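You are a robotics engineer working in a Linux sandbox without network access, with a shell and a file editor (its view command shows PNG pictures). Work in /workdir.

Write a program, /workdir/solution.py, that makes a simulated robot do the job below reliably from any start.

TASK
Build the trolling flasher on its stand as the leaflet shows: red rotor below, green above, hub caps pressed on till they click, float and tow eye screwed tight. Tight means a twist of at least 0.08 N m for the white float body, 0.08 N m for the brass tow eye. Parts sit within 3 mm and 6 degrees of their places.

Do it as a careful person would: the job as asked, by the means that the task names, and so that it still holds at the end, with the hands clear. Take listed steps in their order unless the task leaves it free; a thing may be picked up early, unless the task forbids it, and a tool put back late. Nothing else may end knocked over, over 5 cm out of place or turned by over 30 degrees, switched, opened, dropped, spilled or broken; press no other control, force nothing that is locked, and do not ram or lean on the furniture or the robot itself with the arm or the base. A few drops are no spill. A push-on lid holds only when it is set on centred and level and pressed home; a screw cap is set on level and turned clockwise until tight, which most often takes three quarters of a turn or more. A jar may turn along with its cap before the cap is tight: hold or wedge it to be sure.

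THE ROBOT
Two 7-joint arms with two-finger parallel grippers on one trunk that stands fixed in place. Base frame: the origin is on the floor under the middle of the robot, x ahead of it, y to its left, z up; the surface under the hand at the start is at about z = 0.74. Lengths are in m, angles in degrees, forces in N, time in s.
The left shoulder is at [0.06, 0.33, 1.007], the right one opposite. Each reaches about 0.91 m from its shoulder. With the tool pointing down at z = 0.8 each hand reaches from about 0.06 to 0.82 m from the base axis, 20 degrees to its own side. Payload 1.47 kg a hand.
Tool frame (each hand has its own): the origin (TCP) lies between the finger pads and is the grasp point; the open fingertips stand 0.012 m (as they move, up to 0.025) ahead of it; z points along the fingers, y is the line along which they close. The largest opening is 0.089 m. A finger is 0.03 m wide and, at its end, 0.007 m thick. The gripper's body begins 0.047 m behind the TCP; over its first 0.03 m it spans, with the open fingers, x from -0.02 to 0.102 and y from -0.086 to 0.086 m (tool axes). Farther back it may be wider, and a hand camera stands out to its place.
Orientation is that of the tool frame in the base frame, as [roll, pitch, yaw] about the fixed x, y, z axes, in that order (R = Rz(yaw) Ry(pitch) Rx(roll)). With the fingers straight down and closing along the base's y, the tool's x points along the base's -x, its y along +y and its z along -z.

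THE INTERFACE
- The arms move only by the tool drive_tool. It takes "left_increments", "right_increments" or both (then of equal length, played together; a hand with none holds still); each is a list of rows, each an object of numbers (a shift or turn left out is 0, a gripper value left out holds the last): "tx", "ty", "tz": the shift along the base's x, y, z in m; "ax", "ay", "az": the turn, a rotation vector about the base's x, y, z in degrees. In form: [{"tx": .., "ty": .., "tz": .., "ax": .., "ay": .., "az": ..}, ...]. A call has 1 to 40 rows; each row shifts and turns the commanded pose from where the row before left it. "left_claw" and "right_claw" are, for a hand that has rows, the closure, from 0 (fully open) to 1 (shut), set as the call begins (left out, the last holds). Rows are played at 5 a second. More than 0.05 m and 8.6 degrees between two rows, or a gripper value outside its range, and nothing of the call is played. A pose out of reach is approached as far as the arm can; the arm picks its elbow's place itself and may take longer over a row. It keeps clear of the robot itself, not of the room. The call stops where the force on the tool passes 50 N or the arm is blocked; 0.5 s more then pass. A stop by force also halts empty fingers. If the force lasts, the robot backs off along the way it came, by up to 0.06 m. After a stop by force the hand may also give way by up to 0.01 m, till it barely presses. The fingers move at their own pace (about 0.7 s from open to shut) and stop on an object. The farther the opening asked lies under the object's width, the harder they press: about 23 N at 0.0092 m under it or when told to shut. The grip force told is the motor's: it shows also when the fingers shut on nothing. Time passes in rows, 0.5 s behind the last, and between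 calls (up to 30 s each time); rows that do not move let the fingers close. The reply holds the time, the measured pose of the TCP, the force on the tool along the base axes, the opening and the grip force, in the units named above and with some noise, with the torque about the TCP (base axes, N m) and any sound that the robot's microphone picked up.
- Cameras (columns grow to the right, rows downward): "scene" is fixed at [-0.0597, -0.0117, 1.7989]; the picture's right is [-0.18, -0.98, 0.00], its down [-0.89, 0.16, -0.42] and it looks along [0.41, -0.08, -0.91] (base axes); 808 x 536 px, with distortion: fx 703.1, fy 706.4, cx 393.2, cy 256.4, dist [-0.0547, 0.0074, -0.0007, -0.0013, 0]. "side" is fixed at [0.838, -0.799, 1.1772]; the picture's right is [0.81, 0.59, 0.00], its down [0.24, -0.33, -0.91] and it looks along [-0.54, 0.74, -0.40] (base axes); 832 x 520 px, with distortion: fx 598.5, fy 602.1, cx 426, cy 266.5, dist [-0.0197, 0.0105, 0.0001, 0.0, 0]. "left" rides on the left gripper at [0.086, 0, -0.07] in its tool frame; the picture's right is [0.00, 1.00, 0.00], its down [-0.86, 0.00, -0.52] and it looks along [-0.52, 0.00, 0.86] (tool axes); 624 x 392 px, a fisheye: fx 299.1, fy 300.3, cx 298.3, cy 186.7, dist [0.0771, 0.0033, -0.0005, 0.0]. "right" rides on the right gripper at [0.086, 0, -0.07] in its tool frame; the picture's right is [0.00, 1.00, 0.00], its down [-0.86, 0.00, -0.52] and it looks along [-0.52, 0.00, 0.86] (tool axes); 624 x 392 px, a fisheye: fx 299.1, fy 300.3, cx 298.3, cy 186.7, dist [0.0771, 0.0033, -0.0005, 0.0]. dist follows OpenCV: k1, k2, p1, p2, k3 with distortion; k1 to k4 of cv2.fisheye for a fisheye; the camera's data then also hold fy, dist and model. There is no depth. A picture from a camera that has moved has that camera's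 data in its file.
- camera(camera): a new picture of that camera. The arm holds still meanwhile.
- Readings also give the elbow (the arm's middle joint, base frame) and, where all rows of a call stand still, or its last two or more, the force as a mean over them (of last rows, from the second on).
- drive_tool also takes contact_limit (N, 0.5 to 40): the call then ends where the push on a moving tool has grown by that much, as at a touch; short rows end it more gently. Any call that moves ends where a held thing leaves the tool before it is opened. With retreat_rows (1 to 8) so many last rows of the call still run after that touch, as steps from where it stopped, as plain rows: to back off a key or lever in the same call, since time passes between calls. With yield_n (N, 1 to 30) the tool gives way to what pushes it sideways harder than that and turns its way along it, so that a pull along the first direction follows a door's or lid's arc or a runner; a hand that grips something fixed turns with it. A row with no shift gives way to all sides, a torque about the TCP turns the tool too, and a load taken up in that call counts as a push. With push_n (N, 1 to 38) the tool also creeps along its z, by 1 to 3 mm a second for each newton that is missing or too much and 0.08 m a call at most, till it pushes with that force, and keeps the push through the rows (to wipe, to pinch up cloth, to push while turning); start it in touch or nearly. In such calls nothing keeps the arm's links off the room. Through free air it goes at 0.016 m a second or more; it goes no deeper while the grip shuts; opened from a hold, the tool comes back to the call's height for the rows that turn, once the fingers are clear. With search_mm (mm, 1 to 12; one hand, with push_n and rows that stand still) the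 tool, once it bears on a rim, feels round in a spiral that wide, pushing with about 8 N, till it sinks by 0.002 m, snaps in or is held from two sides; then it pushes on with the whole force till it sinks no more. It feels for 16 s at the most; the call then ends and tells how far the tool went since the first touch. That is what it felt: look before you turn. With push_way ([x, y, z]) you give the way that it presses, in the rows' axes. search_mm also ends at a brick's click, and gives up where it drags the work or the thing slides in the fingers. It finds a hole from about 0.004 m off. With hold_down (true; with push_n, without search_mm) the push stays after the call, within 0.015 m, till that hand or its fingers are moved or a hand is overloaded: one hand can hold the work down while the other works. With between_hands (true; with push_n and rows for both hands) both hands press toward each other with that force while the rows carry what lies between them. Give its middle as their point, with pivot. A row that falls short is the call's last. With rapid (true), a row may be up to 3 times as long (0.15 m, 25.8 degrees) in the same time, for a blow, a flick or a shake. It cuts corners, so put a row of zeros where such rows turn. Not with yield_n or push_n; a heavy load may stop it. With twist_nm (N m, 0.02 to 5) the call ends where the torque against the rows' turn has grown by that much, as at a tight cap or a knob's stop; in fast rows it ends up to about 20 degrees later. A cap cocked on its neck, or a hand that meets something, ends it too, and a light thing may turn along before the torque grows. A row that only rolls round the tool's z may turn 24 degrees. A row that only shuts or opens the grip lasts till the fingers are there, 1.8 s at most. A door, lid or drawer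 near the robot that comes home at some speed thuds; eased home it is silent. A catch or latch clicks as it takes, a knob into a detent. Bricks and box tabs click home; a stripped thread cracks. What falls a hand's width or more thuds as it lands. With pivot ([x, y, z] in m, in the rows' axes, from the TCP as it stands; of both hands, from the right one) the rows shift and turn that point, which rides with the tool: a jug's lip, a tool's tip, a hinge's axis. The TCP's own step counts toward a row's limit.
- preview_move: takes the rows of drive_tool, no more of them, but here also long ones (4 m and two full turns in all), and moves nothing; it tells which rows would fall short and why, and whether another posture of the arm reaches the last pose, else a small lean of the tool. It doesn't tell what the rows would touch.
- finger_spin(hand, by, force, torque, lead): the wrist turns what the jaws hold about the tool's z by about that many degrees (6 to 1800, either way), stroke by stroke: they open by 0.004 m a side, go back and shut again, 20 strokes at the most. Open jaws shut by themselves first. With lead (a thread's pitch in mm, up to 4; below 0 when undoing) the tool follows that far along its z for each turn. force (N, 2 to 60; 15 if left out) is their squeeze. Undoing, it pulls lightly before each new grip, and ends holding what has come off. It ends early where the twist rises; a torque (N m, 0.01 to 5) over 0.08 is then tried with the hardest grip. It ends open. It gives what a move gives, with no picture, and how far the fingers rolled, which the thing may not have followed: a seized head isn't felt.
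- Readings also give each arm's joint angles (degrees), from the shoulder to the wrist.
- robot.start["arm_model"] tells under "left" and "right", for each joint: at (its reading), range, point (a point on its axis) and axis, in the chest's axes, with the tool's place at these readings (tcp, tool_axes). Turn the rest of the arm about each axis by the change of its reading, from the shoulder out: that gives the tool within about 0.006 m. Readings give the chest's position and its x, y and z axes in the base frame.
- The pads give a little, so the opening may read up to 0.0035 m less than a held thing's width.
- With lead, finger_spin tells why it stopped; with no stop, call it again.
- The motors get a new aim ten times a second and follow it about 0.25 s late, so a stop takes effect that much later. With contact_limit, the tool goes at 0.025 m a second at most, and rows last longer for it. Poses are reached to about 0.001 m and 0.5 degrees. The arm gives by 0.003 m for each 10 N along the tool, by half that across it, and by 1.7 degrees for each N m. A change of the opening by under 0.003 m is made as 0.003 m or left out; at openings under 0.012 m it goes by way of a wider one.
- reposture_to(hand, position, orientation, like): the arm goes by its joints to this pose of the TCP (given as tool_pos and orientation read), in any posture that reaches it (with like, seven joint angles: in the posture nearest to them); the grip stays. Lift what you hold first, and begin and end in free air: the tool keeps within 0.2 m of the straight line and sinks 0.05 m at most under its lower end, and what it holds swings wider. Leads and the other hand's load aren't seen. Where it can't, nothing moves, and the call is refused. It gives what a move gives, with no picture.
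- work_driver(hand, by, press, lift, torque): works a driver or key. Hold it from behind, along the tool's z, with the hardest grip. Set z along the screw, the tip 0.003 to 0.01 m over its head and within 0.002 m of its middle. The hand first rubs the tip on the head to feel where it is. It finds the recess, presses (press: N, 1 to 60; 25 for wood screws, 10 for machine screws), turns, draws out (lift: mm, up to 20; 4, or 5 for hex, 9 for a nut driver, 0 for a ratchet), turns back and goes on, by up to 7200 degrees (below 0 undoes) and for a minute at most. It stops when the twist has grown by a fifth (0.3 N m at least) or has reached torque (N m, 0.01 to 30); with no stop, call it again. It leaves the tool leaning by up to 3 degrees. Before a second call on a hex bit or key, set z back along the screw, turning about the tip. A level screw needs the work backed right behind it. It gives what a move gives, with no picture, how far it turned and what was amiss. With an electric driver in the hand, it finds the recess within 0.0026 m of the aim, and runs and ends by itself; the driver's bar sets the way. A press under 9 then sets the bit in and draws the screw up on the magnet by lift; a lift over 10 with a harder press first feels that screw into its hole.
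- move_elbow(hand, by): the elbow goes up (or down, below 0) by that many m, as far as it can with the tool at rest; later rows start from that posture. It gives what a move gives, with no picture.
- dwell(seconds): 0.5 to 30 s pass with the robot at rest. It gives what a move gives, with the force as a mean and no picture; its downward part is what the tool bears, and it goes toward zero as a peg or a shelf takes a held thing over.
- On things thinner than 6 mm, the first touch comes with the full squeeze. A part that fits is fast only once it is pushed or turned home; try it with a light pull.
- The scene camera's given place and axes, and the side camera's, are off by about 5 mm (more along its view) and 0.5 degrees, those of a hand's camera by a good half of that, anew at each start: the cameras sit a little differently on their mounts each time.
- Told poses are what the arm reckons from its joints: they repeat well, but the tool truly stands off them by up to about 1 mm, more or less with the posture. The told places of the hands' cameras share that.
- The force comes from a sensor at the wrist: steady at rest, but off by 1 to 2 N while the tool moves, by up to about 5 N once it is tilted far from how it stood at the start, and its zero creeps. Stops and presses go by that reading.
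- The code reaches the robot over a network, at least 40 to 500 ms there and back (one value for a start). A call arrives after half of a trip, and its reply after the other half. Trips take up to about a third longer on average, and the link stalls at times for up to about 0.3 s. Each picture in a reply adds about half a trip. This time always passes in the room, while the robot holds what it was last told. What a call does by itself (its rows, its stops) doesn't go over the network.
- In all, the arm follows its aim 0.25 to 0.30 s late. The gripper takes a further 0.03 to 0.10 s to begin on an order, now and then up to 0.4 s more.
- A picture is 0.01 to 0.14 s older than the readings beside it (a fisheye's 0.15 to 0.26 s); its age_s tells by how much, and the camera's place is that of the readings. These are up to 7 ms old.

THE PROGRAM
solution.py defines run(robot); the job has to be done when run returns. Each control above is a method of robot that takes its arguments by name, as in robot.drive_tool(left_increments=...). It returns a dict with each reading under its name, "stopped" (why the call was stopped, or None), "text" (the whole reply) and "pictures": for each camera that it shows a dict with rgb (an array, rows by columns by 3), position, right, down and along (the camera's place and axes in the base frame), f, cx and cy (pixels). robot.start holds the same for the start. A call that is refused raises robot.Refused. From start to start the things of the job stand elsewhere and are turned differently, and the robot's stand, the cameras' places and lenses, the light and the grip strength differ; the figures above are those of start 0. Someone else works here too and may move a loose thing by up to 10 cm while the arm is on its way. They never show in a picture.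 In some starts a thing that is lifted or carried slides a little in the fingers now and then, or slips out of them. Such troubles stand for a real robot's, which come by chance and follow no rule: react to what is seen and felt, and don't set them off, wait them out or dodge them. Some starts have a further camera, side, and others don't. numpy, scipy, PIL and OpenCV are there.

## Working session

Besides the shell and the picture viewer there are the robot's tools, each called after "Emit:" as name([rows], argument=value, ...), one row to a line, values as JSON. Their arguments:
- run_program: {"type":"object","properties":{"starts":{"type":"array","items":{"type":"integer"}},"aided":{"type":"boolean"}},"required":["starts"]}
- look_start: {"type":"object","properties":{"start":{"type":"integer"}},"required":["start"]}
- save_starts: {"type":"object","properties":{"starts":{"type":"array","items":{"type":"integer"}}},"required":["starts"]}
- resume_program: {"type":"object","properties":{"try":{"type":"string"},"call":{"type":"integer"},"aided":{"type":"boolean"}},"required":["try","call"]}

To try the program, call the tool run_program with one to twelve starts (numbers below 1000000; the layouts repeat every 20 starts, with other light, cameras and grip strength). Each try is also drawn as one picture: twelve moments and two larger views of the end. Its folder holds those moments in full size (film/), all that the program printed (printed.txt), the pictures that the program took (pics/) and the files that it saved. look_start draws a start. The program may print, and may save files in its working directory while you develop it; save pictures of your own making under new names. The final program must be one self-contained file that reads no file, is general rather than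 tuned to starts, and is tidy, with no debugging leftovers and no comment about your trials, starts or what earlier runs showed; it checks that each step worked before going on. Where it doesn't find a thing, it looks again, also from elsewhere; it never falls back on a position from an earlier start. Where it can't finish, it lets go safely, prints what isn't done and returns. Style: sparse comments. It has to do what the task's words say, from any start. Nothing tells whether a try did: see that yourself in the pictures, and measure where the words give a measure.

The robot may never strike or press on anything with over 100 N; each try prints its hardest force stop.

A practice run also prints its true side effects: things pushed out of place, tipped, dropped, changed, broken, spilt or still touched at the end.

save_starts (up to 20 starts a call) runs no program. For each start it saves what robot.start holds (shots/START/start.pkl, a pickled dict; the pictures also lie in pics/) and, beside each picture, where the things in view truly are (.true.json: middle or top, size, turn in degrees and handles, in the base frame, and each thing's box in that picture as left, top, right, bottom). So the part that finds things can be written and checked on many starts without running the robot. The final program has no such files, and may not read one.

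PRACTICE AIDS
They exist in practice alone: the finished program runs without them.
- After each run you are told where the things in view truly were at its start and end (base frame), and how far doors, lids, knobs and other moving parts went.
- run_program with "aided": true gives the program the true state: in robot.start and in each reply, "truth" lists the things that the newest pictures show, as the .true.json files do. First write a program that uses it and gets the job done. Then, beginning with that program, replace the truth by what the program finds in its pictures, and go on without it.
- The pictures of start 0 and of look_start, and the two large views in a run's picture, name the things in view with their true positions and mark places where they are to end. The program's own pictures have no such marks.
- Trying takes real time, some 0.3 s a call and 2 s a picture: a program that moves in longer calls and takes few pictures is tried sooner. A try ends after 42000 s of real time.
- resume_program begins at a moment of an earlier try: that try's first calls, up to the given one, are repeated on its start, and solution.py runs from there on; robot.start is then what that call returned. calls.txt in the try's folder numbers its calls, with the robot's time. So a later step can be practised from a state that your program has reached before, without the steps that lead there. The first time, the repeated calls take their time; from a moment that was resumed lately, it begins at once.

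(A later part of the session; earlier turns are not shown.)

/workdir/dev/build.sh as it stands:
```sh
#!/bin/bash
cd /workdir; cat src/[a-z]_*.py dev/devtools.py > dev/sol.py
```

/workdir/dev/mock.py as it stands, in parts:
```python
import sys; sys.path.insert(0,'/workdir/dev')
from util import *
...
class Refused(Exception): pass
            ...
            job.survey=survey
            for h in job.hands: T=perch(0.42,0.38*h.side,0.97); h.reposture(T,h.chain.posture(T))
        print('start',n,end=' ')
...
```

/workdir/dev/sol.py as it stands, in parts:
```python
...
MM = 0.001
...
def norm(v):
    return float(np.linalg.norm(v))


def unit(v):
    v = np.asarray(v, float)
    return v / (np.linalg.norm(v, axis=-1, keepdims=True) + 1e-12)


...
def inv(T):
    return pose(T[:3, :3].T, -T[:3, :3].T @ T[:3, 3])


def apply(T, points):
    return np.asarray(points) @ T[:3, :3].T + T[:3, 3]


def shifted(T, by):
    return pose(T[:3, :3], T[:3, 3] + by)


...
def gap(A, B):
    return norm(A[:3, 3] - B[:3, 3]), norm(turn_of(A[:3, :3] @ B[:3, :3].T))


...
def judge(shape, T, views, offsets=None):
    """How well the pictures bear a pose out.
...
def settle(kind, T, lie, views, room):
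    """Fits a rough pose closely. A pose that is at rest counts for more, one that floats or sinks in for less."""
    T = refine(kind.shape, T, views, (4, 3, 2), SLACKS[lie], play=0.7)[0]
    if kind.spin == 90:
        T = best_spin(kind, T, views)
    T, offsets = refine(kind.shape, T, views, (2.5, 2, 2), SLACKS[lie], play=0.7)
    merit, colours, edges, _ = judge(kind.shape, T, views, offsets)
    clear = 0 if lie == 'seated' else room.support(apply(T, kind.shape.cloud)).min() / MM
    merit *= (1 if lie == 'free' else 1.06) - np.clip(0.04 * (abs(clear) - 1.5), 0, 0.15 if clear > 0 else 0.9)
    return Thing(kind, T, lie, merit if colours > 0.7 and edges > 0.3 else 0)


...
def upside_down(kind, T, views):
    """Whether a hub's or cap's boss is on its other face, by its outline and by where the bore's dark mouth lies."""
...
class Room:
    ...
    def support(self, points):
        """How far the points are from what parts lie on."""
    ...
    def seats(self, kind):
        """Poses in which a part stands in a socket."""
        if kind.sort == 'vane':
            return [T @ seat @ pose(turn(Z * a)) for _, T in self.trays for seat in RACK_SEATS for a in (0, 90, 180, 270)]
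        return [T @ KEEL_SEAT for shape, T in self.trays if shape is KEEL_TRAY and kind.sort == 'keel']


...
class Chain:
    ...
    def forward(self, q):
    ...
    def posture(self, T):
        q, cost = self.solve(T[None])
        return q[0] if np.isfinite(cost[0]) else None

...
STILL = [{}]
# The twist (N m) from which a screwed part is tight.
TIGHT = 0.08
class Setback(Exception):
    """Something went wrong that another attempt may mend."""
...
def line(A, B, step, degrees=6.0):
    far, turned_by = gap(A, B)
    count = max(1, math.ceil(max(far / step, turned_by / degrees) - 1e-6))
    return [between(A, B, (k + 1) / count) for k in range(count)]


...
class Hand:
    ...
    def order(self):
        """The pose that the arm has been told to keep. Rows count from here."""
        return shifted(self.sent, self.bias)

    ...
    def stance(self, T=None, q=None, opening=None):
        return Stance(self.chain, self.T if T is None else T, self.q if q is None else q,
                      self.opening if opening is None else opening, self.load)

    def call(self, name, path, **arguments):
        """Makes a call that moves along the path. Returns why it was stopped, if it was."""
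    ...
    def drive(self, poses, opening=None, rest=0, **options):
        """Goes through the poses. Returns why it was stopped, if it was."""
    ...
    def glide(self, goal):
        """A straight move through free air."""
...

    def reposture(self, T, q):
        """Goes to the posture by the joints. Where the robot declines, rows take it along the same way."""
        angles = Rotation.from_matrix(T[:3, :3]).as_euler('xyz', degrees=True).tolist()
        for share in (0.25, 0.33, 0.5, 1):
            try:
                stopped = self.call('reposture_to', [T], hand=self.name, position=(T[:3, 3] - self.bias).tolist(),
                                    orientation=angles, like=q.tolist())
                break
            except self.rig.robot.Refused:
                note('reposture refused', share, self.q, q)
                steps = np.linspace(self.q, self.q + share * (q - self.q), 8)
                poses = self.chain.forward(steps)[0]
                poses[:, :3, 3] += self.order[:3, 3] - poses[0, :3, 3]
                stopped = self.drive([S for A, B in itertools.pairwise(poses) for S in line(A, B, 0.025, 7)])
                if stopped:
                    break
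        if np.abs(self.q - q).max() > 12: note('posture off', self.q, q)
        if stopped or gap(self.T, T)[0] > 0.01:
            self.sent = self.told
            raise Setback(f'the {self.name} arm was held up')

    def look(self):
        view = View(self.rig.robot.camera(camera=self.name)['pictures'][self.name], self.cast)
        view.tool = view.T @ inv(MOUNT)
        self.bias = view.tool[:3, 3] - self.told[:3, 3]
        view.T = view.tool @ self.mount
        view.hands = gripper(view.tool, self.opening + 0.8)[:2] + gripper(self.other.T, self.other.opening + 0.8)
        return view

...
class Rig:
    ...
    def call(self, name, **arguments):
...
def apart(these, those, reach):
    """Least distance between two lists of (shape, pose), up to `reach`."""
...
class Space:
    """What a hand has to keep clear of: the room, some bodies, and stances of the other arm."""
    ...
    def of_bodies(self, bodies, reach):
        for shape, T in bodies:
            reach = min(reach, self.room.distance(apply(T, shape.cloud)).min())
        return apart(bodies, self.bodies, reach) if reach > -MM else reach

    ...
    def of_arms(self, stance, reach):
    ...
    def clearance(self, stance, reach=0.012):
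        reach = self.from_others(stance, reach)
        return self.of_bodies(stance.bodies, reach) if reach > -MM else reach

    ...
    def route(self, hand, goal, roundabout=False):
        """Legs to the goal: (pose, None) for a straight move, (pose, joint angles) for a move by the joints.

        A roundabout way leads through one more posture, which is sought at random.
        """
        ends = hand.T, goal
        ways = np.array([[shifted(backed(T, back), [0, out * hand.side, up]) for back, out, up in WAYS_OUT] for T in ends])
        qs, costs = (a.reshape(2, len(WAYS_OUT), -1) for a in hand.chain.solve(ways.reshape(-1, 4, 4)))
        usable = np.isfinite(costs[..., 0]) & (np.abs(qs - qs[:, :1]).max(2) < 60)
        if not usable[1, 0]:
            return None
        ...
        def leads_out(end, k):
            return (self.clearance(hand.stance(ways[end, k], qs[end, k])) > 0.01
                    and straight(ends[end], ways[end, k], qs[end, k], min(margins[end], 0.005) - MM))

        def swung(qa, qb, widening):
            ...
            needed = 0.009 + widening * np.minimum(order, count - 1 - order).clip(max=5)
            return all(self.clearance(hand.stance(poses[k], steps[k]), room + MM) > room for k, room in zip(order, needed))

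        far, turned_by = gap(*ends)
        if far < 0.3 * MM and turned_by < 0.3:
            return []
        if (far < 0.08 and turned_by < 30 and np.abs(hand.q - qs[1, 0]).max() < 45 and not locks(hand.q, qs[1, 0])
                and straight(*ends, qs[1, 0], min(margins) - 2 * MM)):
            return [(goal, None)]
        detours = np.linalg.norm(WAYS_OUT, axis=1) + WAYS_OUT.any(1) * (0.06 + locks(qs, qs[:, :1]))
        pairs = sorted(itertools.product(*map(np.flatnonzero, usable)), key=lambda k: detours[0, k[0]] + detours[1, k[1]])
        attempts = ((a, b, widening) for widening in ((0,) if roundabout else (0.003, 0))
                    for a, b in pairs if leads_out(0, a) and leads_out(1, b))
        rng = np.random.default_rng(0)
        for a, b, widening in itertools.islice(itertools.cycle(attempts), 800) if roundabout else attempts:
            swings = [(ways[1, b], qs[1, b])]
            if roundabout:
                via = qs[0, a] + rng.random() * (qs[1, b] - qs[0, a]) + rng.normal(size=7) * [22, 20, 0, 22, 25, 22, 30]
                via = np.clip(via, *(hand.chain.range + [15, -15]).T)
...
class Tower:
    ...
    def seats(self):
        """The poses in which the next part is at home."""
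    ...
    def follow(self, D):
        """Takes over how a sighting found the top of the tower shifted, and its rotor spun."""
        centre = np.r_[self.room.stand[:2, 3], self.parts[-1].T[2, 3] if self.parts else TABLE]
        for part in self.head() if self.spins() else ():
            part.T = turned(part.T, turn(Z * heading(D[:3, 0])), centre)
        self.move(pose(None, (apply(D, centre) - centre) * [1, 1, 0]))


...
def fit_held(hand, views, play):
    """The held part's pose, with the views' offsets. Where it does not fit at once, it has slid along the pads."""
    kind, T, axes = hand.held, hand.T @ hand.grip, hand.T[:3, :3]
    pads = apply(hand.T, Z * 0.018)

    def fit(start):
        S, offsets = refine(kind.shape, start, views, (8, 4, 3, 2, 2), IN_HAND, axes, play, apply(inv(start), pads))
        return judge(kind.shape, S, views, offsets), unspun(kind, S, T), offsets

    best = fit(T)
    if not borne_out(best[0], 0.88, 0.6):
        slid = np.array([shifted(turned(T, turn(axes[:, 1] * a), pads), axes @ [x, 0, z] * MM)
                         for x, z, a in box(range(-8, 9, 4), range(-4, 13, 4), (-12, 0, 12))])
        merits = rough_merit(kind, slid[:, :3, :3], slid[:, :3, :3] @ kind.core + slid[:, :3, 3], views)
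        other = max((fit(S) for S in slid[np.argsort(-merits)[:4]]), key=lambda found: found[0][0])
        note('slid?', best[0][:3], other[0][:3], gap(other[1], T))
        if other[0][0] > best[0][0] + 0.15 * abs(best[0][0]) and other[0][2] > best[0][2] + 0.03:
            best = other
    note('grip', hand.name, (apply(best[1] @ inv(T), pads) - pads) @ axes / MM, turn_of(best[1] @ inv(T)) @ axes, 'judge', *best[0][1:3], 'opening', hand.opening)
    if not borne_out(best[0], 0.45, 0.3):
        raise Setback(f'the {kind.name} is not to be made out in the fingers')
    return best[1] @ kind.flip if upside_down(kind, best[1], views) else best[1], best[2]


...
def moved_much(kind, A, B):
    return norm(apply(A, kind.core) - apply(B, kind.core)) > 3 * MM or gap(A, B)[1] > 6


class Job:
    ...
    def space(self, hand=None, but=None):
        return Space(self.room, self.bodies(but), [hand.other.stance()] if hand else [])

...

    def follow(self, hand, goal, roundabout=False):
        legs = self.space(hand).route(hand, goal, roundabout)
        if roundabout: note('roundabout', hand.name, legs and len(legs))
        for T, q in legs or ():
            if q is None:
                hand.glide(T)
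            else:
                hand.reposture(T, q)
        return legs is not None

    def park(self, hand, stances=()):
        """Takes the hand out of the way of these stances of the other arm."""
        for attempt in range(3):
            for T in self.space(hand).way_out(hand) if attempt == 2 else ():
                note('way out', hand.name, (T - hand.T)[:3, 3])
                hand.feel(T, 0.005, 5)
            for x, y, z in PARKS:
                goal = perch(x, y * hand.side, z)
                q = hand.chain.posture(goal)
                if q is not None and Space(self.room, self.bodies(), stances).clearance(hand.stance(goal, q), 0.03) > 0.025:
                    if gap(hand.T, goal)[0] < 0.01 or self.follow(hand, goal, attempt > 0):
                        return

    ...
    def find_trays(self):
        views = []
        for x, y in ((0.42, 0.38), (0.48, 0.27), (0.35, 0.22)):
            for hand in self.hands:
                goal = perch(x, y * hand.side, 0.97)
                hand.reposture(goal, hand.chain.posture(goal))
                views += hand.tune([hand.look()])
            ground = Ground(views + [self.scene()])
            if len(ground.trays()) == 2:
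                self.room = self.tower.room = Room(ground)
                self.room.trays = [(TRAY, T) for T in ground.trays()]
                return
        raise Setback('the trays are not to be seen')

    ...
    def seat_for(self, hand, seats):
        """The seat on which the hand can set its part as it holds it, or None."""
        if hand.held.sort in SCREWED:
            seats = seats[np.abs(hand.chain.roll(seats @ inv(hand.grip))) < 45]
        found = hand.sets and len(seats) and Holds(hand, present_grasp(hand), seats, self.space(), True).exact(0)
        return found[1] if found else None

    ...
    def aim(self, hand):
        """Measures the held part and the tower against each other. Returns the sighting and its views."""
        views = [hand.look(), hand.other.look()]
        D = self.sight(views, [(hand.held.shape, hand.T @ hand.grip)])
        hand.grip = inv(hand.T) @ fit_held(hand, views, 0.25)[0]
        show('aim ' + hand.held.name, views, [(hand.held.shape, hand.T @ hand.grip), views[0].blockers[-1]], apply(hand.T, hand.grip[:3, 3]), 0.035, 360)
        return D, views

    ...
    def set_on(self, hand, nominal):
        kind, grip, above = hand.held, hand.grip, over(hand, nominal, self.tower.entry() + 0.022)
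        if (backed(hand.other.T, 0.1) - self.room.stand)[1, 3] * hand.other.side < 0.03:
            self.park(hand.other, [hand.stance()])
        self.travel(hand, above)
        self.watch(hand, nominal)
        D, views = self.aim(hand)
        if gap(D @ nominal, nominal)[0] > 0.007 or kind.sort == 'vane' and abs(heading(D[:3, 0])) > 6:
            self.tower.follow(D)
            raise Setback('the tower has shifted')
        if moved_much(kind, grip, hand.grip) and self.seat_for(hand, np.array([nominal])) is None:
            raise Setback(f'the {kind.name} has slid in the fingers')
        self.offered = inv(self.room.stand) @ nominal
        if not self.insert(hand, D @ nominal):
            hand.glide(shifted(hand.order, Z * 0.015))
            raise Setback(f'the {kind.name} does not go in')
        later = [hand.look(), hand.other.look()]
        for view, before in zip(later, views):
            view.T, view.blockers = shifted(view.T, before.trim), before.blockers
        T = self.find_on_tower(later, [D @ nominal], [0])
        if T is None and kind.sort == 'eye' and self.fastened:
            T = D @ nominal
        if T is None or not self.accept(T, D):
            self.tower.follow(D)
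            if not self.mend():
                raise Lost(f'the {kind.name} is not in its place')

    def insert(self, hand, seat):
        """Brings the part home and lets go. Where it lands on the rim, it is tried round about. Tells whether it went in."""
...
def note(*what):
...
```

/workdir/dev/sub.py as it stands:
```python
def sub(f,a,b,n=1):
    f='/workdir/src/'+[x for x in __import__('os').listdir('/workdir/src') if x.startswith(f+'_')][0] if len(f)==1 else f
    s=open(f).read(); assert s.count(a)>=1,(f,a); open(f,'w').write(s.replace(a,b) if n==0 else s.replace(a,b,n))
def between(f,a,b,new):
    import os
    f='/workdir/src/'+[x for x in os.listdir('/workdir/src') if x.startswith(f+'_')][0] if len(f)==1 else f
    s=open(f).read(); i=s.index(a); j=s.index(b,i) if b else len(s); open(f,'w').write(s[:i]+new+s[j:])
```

```bash
cd /workdir; cat > tmp/ed.py <<'EOF'
import sys; sys.path.insert(0,'/workdir/dev')
from sub import sub,between
# bead ranging, vane flip
sub('l',"""    return best[1] @ kind.flip if upside_down(kind, best[1], views) else best[1], best[2]
""","""    _, T, offsets = best
    if kind.sort == 'vane':
        flipped = judge(kind.shape, T @ kind.flip, views)[0] > judge(kind.shape, T, views)[0] + 15
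    else:
        flipped = upside_down(kind, T, views)
    if flipped: note('flipped in the fingers')
    return T @ kind.flip if flipped else T, offsets


def ranged(kind, T, views):
    \"\"\"A round part's pose, slid along the first view's line of sight to where the other view shows it.\"\"\"
    sight = unit(views[0].eye - apply(T, kind.core)) * MM
    far = max(np.arange(-5, 8, 0.5), key=lambda far: judge(kind.shape, shifted(T, far * sight), views[1:])[0] - 0.3 * far ** 2)
    note('ranged', far)
    return shifted(T, far * sight)
""")
sub('l',"""        hand.grip = inv(hand.T) @ fit_held(hand, views, 0.25)[0]
""","""        T = fit_held(hand, views, 0.25)[0]
        hand.grip = inv(hand.T) @ (ranged(hand.held, T, views) if hand.held.sort == 'bead' else T)
""")
sub('l',"""        if moved_much(kind, grip, hand.grip) and self.seat_for(hand, np.array([nominal])) is None:
""","""        if gap(grip, hand.grip)[1] > 90 or moved_much(kind, grip, hand.grip) and self.seat_for(hand, np.array([nominal])) is None:
""")
sub('f',"""    clear = 0 if lie == 'seated' else room.support(apply(T, kind.shape.cloud)).min() / MM
""","""    seated = lie == 'seated' or any(norm((T - seat)[:3, 3]) < 4 * MM and gap(T, seat)[1] < 12 for seat in room.seats(kind))
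    clear = 0 if seated else room.support(apply(T, kind.shape.cloud)).min() / MM
""")
# route
between('i',"    def reposture(self, T, q):","    def look(self):",'''    def reposture(self, T, q, share):
        """Goes to the posture by the joints. Where the robot declines, rows do a share of the way. Tells whether it is there."""
        angles = Rotation.from_matrix(T[:3, :3]).as_euler('xyz', degrees=True).tolist()
        try:
            stopped, share = self.call('reposture_to', [T], hand=self.name, position=(T[:3, 3] - self.bias).tolist(),
                                       orientation=angles, like=q.tolist()), 1
        except self.rig.robot.Refused:
            note('reposture refused', share, self.q, q)
            poses = self.chain.forward(np.linspace(self.q, self.q + share * (q - self.q), 8))[0]
            poses[:, :3, 3] += self.order[:3, 3] - poses[0, :3, 3]
            stopped = self.drive([S for A, B in itertools.pairwise(poses) for S in line(A, B, 0.025, 7)], contact_limit=12)
        if stopped or share == 1 and gap(self.T, T)[0] > 0.01:
            self.sent = self.told
            raise Setback(f'the {self.name} arm was held up')
        return share == 1

''')
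sub('i',"""# The twist (N m) from""","""SHARES = (0.25, 0.33, 0.33, 0.5, 1)
# The twist (N m) from""")
sub('i',"""Legs to the goal: (pose, None) for a straight move, (pose, joint angles) for a move by the joints.
""","""Legs to the goal: a pose each, with the joint angles before and after it where the move is by the joints.
""")
sub('i',"""            return [(goal, None)]
""","""            return [(goal, None, None)]
""")
between('i',"        pairs = sorted(itertools.product(*map(np.flatnonzero, usable))",None,'''        choices = sorted(itertools.product(*map(np.flatnonzero, usable), (0,) if roundabout else (0.003, 0)),
                         key=lambda k: detours[0, k[0]] + detours[1, k[1]] + 0.35 * (k[2] == 0))
        attempts = ((a, b, widening) for a, b, widening in choices if leads_out(0, a) and leads_out(1, b))
        rng = np.random.default_rng(0)
        for a, b, widening in itertools.islice(itertools.cycle(attempts), 800) if roundabout else attempts:
            swings = [(ways[1, b], qs[0, a], qs[1, b])]
            if roundabout:
                via = qs[0, a] + rng.random() * (qs[1, b] - qs[0, a]) + rng.normal(size=7) * [22, 20, 0, 22, 25, 22, 30]
                via = np.clip(via, *(hand.chain.range + [15, -15]).T)
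                T = hand.chain.forward(via[None])[0][0]
                if via[3] < 40 or self.clearance(hand.stance(T, via), 0.025) < 0.02:
                    continue
                swings = [(T, qs[0, a], via), (ways[1, b], via, qs[1, b])]
            if all(swung(qa, qb, widening) for _, qa, qb in swings):
                return [(ways[0, a], None, None)] * bool(a) + swings + [(goal, None, None)] * bool(b)
        return None
''')
between('l',"    def follow(self, hand, goal, roundabout=False):","    def park(",'''    def follow(self, hand, goal, roundabout=False):
        """Takes the hand along a route, which is planned anew where the arm has left it. Tells whether it got there."""
        for share in SHARES:
            legs = self.space(hand).route(hand, goal, roundabout)
            if roundabout: note('roundabout', hand.name, legs and len(legs))
            if legs is None:
                break
            for T, before, after in legs:
                if after is None:
                    hand.glide(T)
                elif np.abs(hand.q - before).max() > 25 or not hand.reposture(T, after, share):
                    note('replan', hand.name, np.abs(hand.q - before).max())
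                    break
            else:
                return True
        return False

''')
sub('l',"""                hand.reposture(goal, hand.chain.posture(goal))
""","""                for share in SHARES:
                    if hand.reposture(goal, hand.chain.posture(goal), share):
                        break
""")
sub('/workdir/dev/mock.py',"h.reposture(T,h.chain.posture(T))","h.reposture(T,h.chain.posture(T),1)")
EOF
python tmp/ed.py; dev/build.sh; sed -n 95,135p dev/mock.py; grep -n '14.8' src/*.py; cat tmp/bg.sh
```

```text
            if free:
                t=min(free,key=lambda t:norm(t.core-s.T[h][:3,3])); s.scatter(t,t.core[:2]+s.rng.normal(size=2)*0.04)
        if not s.held[h] or s.held[OTHER[h]]: return False
        t,G=s.held[h]
        if s.floor(h)<0.015 or norm((t.T-s.room.stand)[:2,3])<0.006: return False
        if s.rng.random()<s.slide:
            G=shifted(turned(G,turn(Y*s.rng.normal()*10),Z*0.018),np.array([s.rng.normal()*2,0,abs(s.rng.normal())*2])*MM); s.held[h]=(t,G); s.put(h,s.T[h]); print('  slide',s.n,t.kind.name)
        if s.rng.random()<s.slip:
            s.held[h]=None; s.o[h]=0; s.scatter(t,t.core[:2]); return True
    def reposture_to(s,hand,position,orientation,like):
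        a,b=s.q[hand],np.array(like); s.t+=1.1+abs(a-b).max()/55
        for f in np.linspace(0,1,12)[1:-1]:
            s.q[hand]=a+f*(b-a); s.put(hand,s.chain[hand].forward(s.q[hand][None])[0][0]); s.audit(hand,'swing')
        s.q[hand]=b; s.put(hand,pose(Rotation.from_euler('xyz',orientation,degrees=True).as_matrix(),np.array(position)+s.rng.normal(size=3)*0.0003)); return s.reply('the held thing left the tool' if s.trouble(hand) else None)
    def finger_spin(s,hand,**k):
        if s.held[hand]:
            s.put(hand,shifted(s.T[hand],-Z*(s.floor(hand)+0.004))); s.held[hand]=None; s.o[hand]+=8
        s.t+=10; return s.reply('tight')
    def dwell(s,seconds): s.t+=seconds; return s.reply()
    def camera(s,camera):
        p=dict(s.start['pictures'][camera]); s.pics+=1; s.t+=0.25
        if camera in HANDS:
            C=s.T[camera]@MOUNT; p.update(position=C[:3,3],right=C[:3,0],down=C[:3,1],along=C[:3,2])
        v=View(p); W,H=v.size
        if camera not in s.rays: s.rays[camera]=(v.rays(np.dstack(np.meshgrid(np.arange(W),np.arange(H))))@v.T[:3,:3]).astype(np.float32)
        rays=s.rays[camera]@v.T[:3,:3].T.astype(np.float32); depth=np.where(rays[...,2]<-0.01,(TABLE-v.eye[2])/np.minimum(rays[...,2],-0.01),9); im=np.zeros((H,W,3),np.float32)+RGB[MAT]
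        P=v.eye+rays*depth[...,None]; im[(s.room.heights[Ground.cells(P)]>TABLE)|(depth>2)]=(170,160,150)
        for shape,T in s.room.fixtures+bodies_of(s.things)+[b for h in HANDS for b in gripper(s.T[h],s.o[h])[:2 if h==camera else 3]]:
            eye=apply(inv(T),v.eye); ends=np.r_[shape.starts,len(shape.planes)]
            for k,(V,c) in enumerate(shape.solids):
                V=apply(T,V)
                if ((V-v.eye)@v.T[:3,2]).min()<0.02: continue
                uv=v.project(np.vstack([V,(V+np.roll(V,1,0))/2,(V+np.roll(V,2,0))/2])); lo=np.maximum(uv.min(0)-6,0).astype(int); hi=np.minimum(uv.max(0)+7,v.size).astype(int)
                if (hi<=lo).any(): continue
                box_=np.s_[lo[1]:hi[1],lo[0]:hi[0]]; r=rays[box_]@T[:3,:3].astype(np.float32); pl=shape.planes[ends[k]:ends[k+1]].astype(np.float32)
                sl=r@pl[:,:3].T; t=-(pl[:,:3]@eye.astype(np.float32)+pl[:,3])/np.where(sl==0,1e-9,sl); e=np.where(sl<0,t,0); i=e.argmax(-1); e=e.max(-1); hit=(e<np.where(sl<0,9,t).min(-1))&(e<depth[box_])&(e>0)
                n=pl[i[hit],:3]; col=np.array(RGB[c])*(0.75+0.3*(n@T[:3,:3].T)@unit([0.4,0.25,0.9]))[:,None]
                pt=eye+r[hit]*e[hit][:,None]
                for loop,side in shape.rims:
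                    L=loop*MM; ins=(abs((pt-L[0])@side)<1e-4)&(np.cross(np.roll(L,1,0)-L,pt[:,None]-L)@side*np.sign(np.cross(L[-1]-L[0],L.mean(0)-L[0])@side)>0).all(1); col[ins]*=0.4
                im[box_][hit]=col; depth[box_][hit]=e[hit]
src/j_plan.py:22:        return [(Y, 14.8, face(z=(1.5, 10.5)), 2, 0), (Z, 12, lathe((5, 6), sides=12), 3, 0.7)]
src/j_plan.py:32:                (X, 26, face(y=(-2, 2), z=(13, 19)), 3, 1), (Z, 29.7, face(x=(-6, 6), y=(-2, 2), z=(14.85, 14.85)), 3, 1.2),
#!/bin/bash
cd /workdir; export OMP_NUM_THREADS=1
for w in $(seq 0 19); do SLIP=0.012 SLIDE=0.03 MOVE=0.005 SEED=${1:-2} nice -n 19 timeout 1200 python dev/mock.py $w; cp tmp/mock$w/notes.txt tmp/tr_notes$w.txt; done > tmp/all_trouble.txt 2>&1
```

```bash
cd /workdir; grep -n 'Refused' dev/mock.py | cut -c1-200; python - <<'EOF'
import sys; sys.path.insert(0,'/workdir/dev')
from sub import sub
sub('/workdir/dev/mock.py',"        a,b=s.q[hand],np.array(like); s.t+=1.1+abs(a-b).max()/55\n","        a,b=s.q[hand],np.array(like)\n        if abs(a-b).max()>70 and s.rng.random()<float(os.environ.get('REFUSE',0)): raise s.Refused('no')\n        s.t+=1.1+abs(a-b).max()/55\n")
EOF
head -12 dev/mock.py | cut -c1-220; sed -n 140,170p dev/mock.py | cut -c1-260
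```

```text
5:class Refused(Exception): pass
7:    Refused=Refused
import sys; sys.path.insert(0,'/workdir/dev')
from util import *
import sol, copy, os
RGB={RED:(150,35,30),GREEN:(35,110,55),PINK:(190,70,105),GOLD:(160,125,35),ORANGE:(200,110,50),PALE:(185,178,168),GREY:(48,46,44),WOOD:(170,135,92),MAT:(80,94,79)}
class Refused(Exception): pass
class Mock:
    Refused=Refused
    def __init__(s,n,seed=0):
        s.start=pickle.load(open(f'/workdir/shots/{n}/start.pkl','rb')); s.room,s.things=load_state(f'/workdir/tmp/world{n}.pkl')
        keep=[]
        for k in KINDS.values(): keep+=sorted([t for t in s.things if t.kind is k],key=lambda t:-t.merit)[:sum(a==k.name for a,_ in STEPS)]
        s.things=keep
if __name__=='__main__':
    import os,shutil
    for n in map(int,sys.argv[1:]):
        d=f'/workdir/tmp/mock{n}'; shutil.rmtree(d,ignore_errors=True); os.makedirs(d); os.chdir(d); sol._state['file']='notes.txt'
        if not os.environ.get('SHOW'): sol.show=lambda *a,**k:None
        m=Mock(n,int(os.environ.get('SEED',0))); job=Job(m); t0=time.process_time()
        if not os.environ.get('SURVEY'):
            def survey():
                job.room=job.tower.room=job.room or copy.deepcopy(m.room,{id(x):x for x in(TRAY,KEEL_TRAY)}); job.surveys+=1; job.surveyed=True
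                job.loose=[Thing(t.kind,t.T.copy(),t.lie,t.merit) for t in m.things if norm((t.T-m.room.stand)[:2,3])>0.025]
            job.survey=survey
            for h in job.hands: T=perch(0.42,0.38*h.side,0.97); h.reposture(T,h.chain.posture(T),1)
        print('start',n,end=' ')
        job.build(); print('  sim',round(m.t),'calls',m.n,'pics',m.pics,'twists',[round(0.015+0.003*(a-1400),2) for a in m.turns.values()],'cpu',round(time.process_time()-t0))
        sys.stdout.flush(); os.system('grep -h SETBACK notes.txt | head -12')
```

```bash
cd /workdir; export OMP_NUM_THREADS=1; (timeout 500 python dev/mock.py 6 15 > tmp/m1.txt 2>&1 &) ; REFUSE=0.4 timeout 520 python dev/mock.py 9 12 > tmp/m2.txt 2>&1; sleep 5; cat tmp/m1.txt tmp/m2.txt | cut -c1-200; grep -c replan tmp/mock{6,15,9,12}/notes.txt; grep -h ranged tmp/mock{6,15,9,12}/notes.txt | awk '{printf "%s ", $5}'
```

```text
start 6 The flasher is built.
  sim 972 calls 633 pics 139 twists [np.float64(0.13), np.float64(0.13)] cpu 84
start 15 The flasher is built.
  sim 923 calls 603 pics 135 twists [np.float64(0.12), np.float64(0.13)] cpu 84
start 9 The flasher is built.
  sim 974 calls 630 pics 135 twists [np.float64(0.14), np.float64(0.13)] cpu 88
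start 12   HIT 326 left rows -1.4
  HIT 326 left rows -2.2
  HIT 326 left rows -2.9
  HIT 326 left rows -3.6
  HIT 326 left rows -4.3
  HIT 327 left rows -3.8
The flasher is built.
  sim 1008 calls 651 pics 144 twists [np.float64(0.11), np.float64(0.14)] cpu 94
[495 t735 c158] SETBACK Setback the green vane had to be moved into the open
tmp/mock6/notes.txt:1
tmp/mock15/notes.txt:0
tmp/mock9/notes.txt:26
tmp/mock12/notes.txt:28
0.0 0.0 0.0 0.0 0.0 0.0 0.0 0.0 0.0 0.0 0.0 0.0 
```

```bash
cd /workdir; awk '{n=substr($1,2)+0; if(n>=312&&n<=335) print}' tmp/mock12/notes.txt | cut -c1-220; grep -n 'def audit' -A16 dev/mock.py | cut -c1-240
```

```text
[314 t478 c130] at grasp [-0.28 0. 0.55] [-0.24 0.37 0.12] gape 2.5
[315 t480 c130] shut 14.06 of 14.8 [ 0.23 -0.29 0.02] 0
[316 t481 c130] ======== step 9 bead ['left']
[316 t481 c130] making way for left
[320 t488 c130] reposture refused 0.25 [ -8.76 -32.11 -0.34 150.35 2.93 46.99 -10.78] [ 53.98 -46.2 0.14 152.81 -0.65 34.51 -90.61]
[321 t490 c130] replan right 19.92
[323 t494 c131] sight [ 0.54 -1.19 0.11] [ 0.53 0.44 -0.67] apart [-0.23 0.01 0.21] 0.91 0.85
[323 t494 c131] grip left [ 0.67 0.06 -1.02] [ 0.44 -0.02 -0. ] judge 1.0 0.91 opening 14.06
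[323 t494 c131] ranged 0.0
[326 t495 c131] before descent [-0.24 0.18 71.01] entry 67.0 lean 0.41 -0.03
[327 t502 c131] stopped left touch row's line [-0.04 0.07 -0.01] [-0.02 0.01 0. ]
[327 t502 c131] down [-0.26 0.2 -0.02] [-0.04 0.07 -0.01]
[329 t504 c131] on tower bead [-0.34 0.11 0.1 ] [-1.51 0.69 -0.44] 0.99 0.92
[329 t504 c131] ======== step 10 green hub []
[335 t510 c133] flip -236.27
[335 t510 c133] examined green hub free 2577.5 moved [-0.04 -0.04 -0.14] tilt 21.83 21.85 1.0 0.85
[335 t510 c133] plan 1.54 right width 56 q 1.16 lean 9.2 set model
34:    def audit(s,h,what):
35-        held=[x[0] for x in s.held.values() if x]; o=OTHER[h]
36-        sp=Space(s.room,bodies_of(t for t in s.things if t not in held))
37-        st=Stance(s.chain[h],s.T[h],s.q[h],s.o[h]); so=Stance(s.chain[o],s.T[o],s.q[o],s.o[o])
38-        c=min(sp.of_bodies(st.bodies,0.005),apart(st.bodies,so.bodies,0.005),Space(s.room,[],[so]).of_arms(st,0.005)+0.01)
39-        if c<-0.8*MM: print('  HIT',s.n,h,what,round(c/MM,1))
40-    def floor(s,h):
41-        t=s.held[h][0]
42-        if t.kind.sort=='bead' and t.T[2,2]<-0.9: t.T=twins(t.kind,t.T)[-1]; s.held[h]=(t,inv(s.T[h])@t.T)
43-        low=apply(t.T,t.shape.vertices)[:,2].min()
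44-        if norm((t.T[:3,3]-s.room.stand[:3,3])[:2])<0.025 and t.T[2,2]>0.98:
45-            hs=[z for n,z in STEPS if n==t.kind.name and not (t.kind.sort=='bead' and any(x is not t and x.kind is t.kind and abs(x.T[2,3]+0.006*x.T[2,2]-0.006-TABLE-z*MM)<0.003 and norm((x.T-s.room.stand)[:2,3])<0.01 for x in s.things))
46-            off=(t.T-s.room.stand)[:2,3]; off=(off if t.kind.sort!='vane' else min(((t.T-S@pose(None,[HOLE_RADIUS,0,0]))[:2,3] for x in s.things if x.kind.sort=='hub' for S in twins(x.kind,x.T)),key=norm))+s.err.setdefault(id(t),s.rng.no
47-            top={'keel':32,'vane':min(hs)+10}.get(t.kind.sort,103 if min(hs)<100 else 207.7)*MM
48-            if z<top-0.0015: s.err[id(t)]=s.err[id(t)]*0; s.on[id(t)]=True
49-            elif z>top+0.003: s.on[id(t)]=False
50-            if norm(off)>1.4*MM and not s.on.get(id(t)): return z-top
```

```bash
cd /workdir; export OMP_NUM_THREADS=1; python - <<'EOF'
import sys; sys.path.insert(0,'/workdir/dev')
from sub import sub
sub('/workdir/dev/mock.py',"print('  HIT',s.n,h,what,round(c/MM,1))","print('  HIT',s.n,h,what,round(c/MM,1),'things/hands/arms',np.round([sp.of_bodies(st.bodies,0.005)/MM,apart(st.bodies,so.bodies,0.005)/MM,Space(s.room,[],[so]).of_arms(st,0.005)/MM+10],1))")
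EOF
sed -n 13,33p dev/mock.py | cut -c1-250; sed -n 136,139p dev/mock.py | cut -c1-250; REFUSE=0.4 timeout 520 python dev/mock.py 12 2>&1 | cut -c1-200
```

```text
        s.chain={h:x.chain for h,x in Rig(s).hands.items()}; s.rng=np.random.default_rng(seed)
        s.q={h:np.array(s.start[h+'_joint angles']) for h in HANDS}; s.T={h:toolpose(s.start,h) for h in HANDS}
        s.o={h:88.9 for h in HANDS}; s.held={h:None for h in HANDS}; s.t=0; s.n=0; s.pics=0; s.rays={}; s.turns={}; s.F={h:np.zeros(3) for h in HANDS}; s.M={h:np.zeros(3) for h in HANDS}; s.aim=float(os.environ.get('AIM',0)); s.err={}; s.on={}; s.sli
    def reply(s,stopped=None,**k):
        s.n+=1; sol._state['n']=s.n; sol._state['time']=s.t
        r={'stopped':stopped,'text':'','time':s.t}
        for h in HANDS:
            r.update({h+'_tool_pos':s.T[h][:3,3].copy(),h+'_orientation':Rotation.from_matrix(s.T[h][:3,:3]).as_euler('xyz',degrees=True),h+'_joint angles':s.q[h].copy(),
                      h+'_opening':s.o[h]*MM,h+'_wrist_force':s.F[h]+s.rng.normal(size=3)*0.2,h+'_moment':s.M[h]+s.rng.normal(size=3)*0.012,h+'_grasp_force':0})
        return {**r,**k}
    def put(s,h,T):
        old,s.T[h]=s.T[h],T; s.F[h]=np.zeros(3); s.M[h]=np.zeros(3)
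        if not s.held[h]: return
        t,G=s.held[h]
        if id(t) not in s.turns: t.T=T@G; return
        a=-turn_of(T@inv(old))[2]; tq=0.015+0.003*max(0,s.turns[id(t)]+a-1400)
        if s.o[h]<7 and t.kind.sort=='float' and tq>0.035: a,tq=0,0.035
        s.turns[id(t)]+=a; t.T=turned(t.T,turn(Z*-a),t.T[:3,3]); t.T[2,3]=TABLE+dict(STEPS)[t.kind.name]*MM+3.6*MM*max(0,1-s.turns[id(t)]/1400)
        d=(T@G)[:3,3]-t.T[:3,3]; s.F[h]=Z*np.clip(-d[2]*3000,-1.6,20); s.M[h]=Z*tq*(s.turns[id(t)]>1400 or a>0)
        if norm(d)>0.008: print('  DRAG',s.n,h,d.round(3))
        if tq>0.22: print('  STRIP',s.n,tq)
                    L=loop*MM; ins=(abs((pt-L[0])@side)<1e-4)&(np.cross(np.roll(L,1,0)-L,pt[:,None]-L)@side*np.sign(np.cross(L[-1]-L[0],L.mean(0)-L[0])@side)>0).all(1); col[ins]*=0.4
                im[box_][hit]=col; depth[box_][hit]=e[hit]
        p['rgb']=(cv2.GaussianBlur(im,(0,0),0.6)+s.rng.normal(size=im.shape)*1.5).clip(0,255).astype(np.uint8); s.n+=1
        return {'pictures':{camera:p},'stopped':None}
start 12   HIT 326 left rows -1.4 things/hands/arms [ 4.4  5.  -1.4]
  HIT 326 left rows -2.2 things/hands/arms [ 4.3  5.  -2.2]
  HIT 326 left rows -2.9 things/hands/arms [ 4.3  5.  -2.9]
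  HIT 326 left rows -3.6 things/hands/arms [ 2.8  5.  -3.6]
  HIT 326 left rows -4.3 things/hands/arms [ 1.1  5.  -4.3]
  HIT 327 left rows -3.8 things/hands/arms [ 2.5  5.  -3.8]
The flasher is built.
  sim 1008 calls 651 pics 144 twists [np.float64(0.11), np.float64(0.14)] cpu 97
[495 t735 c74] SETBACK Setback the green vane had to be moved into the open
```

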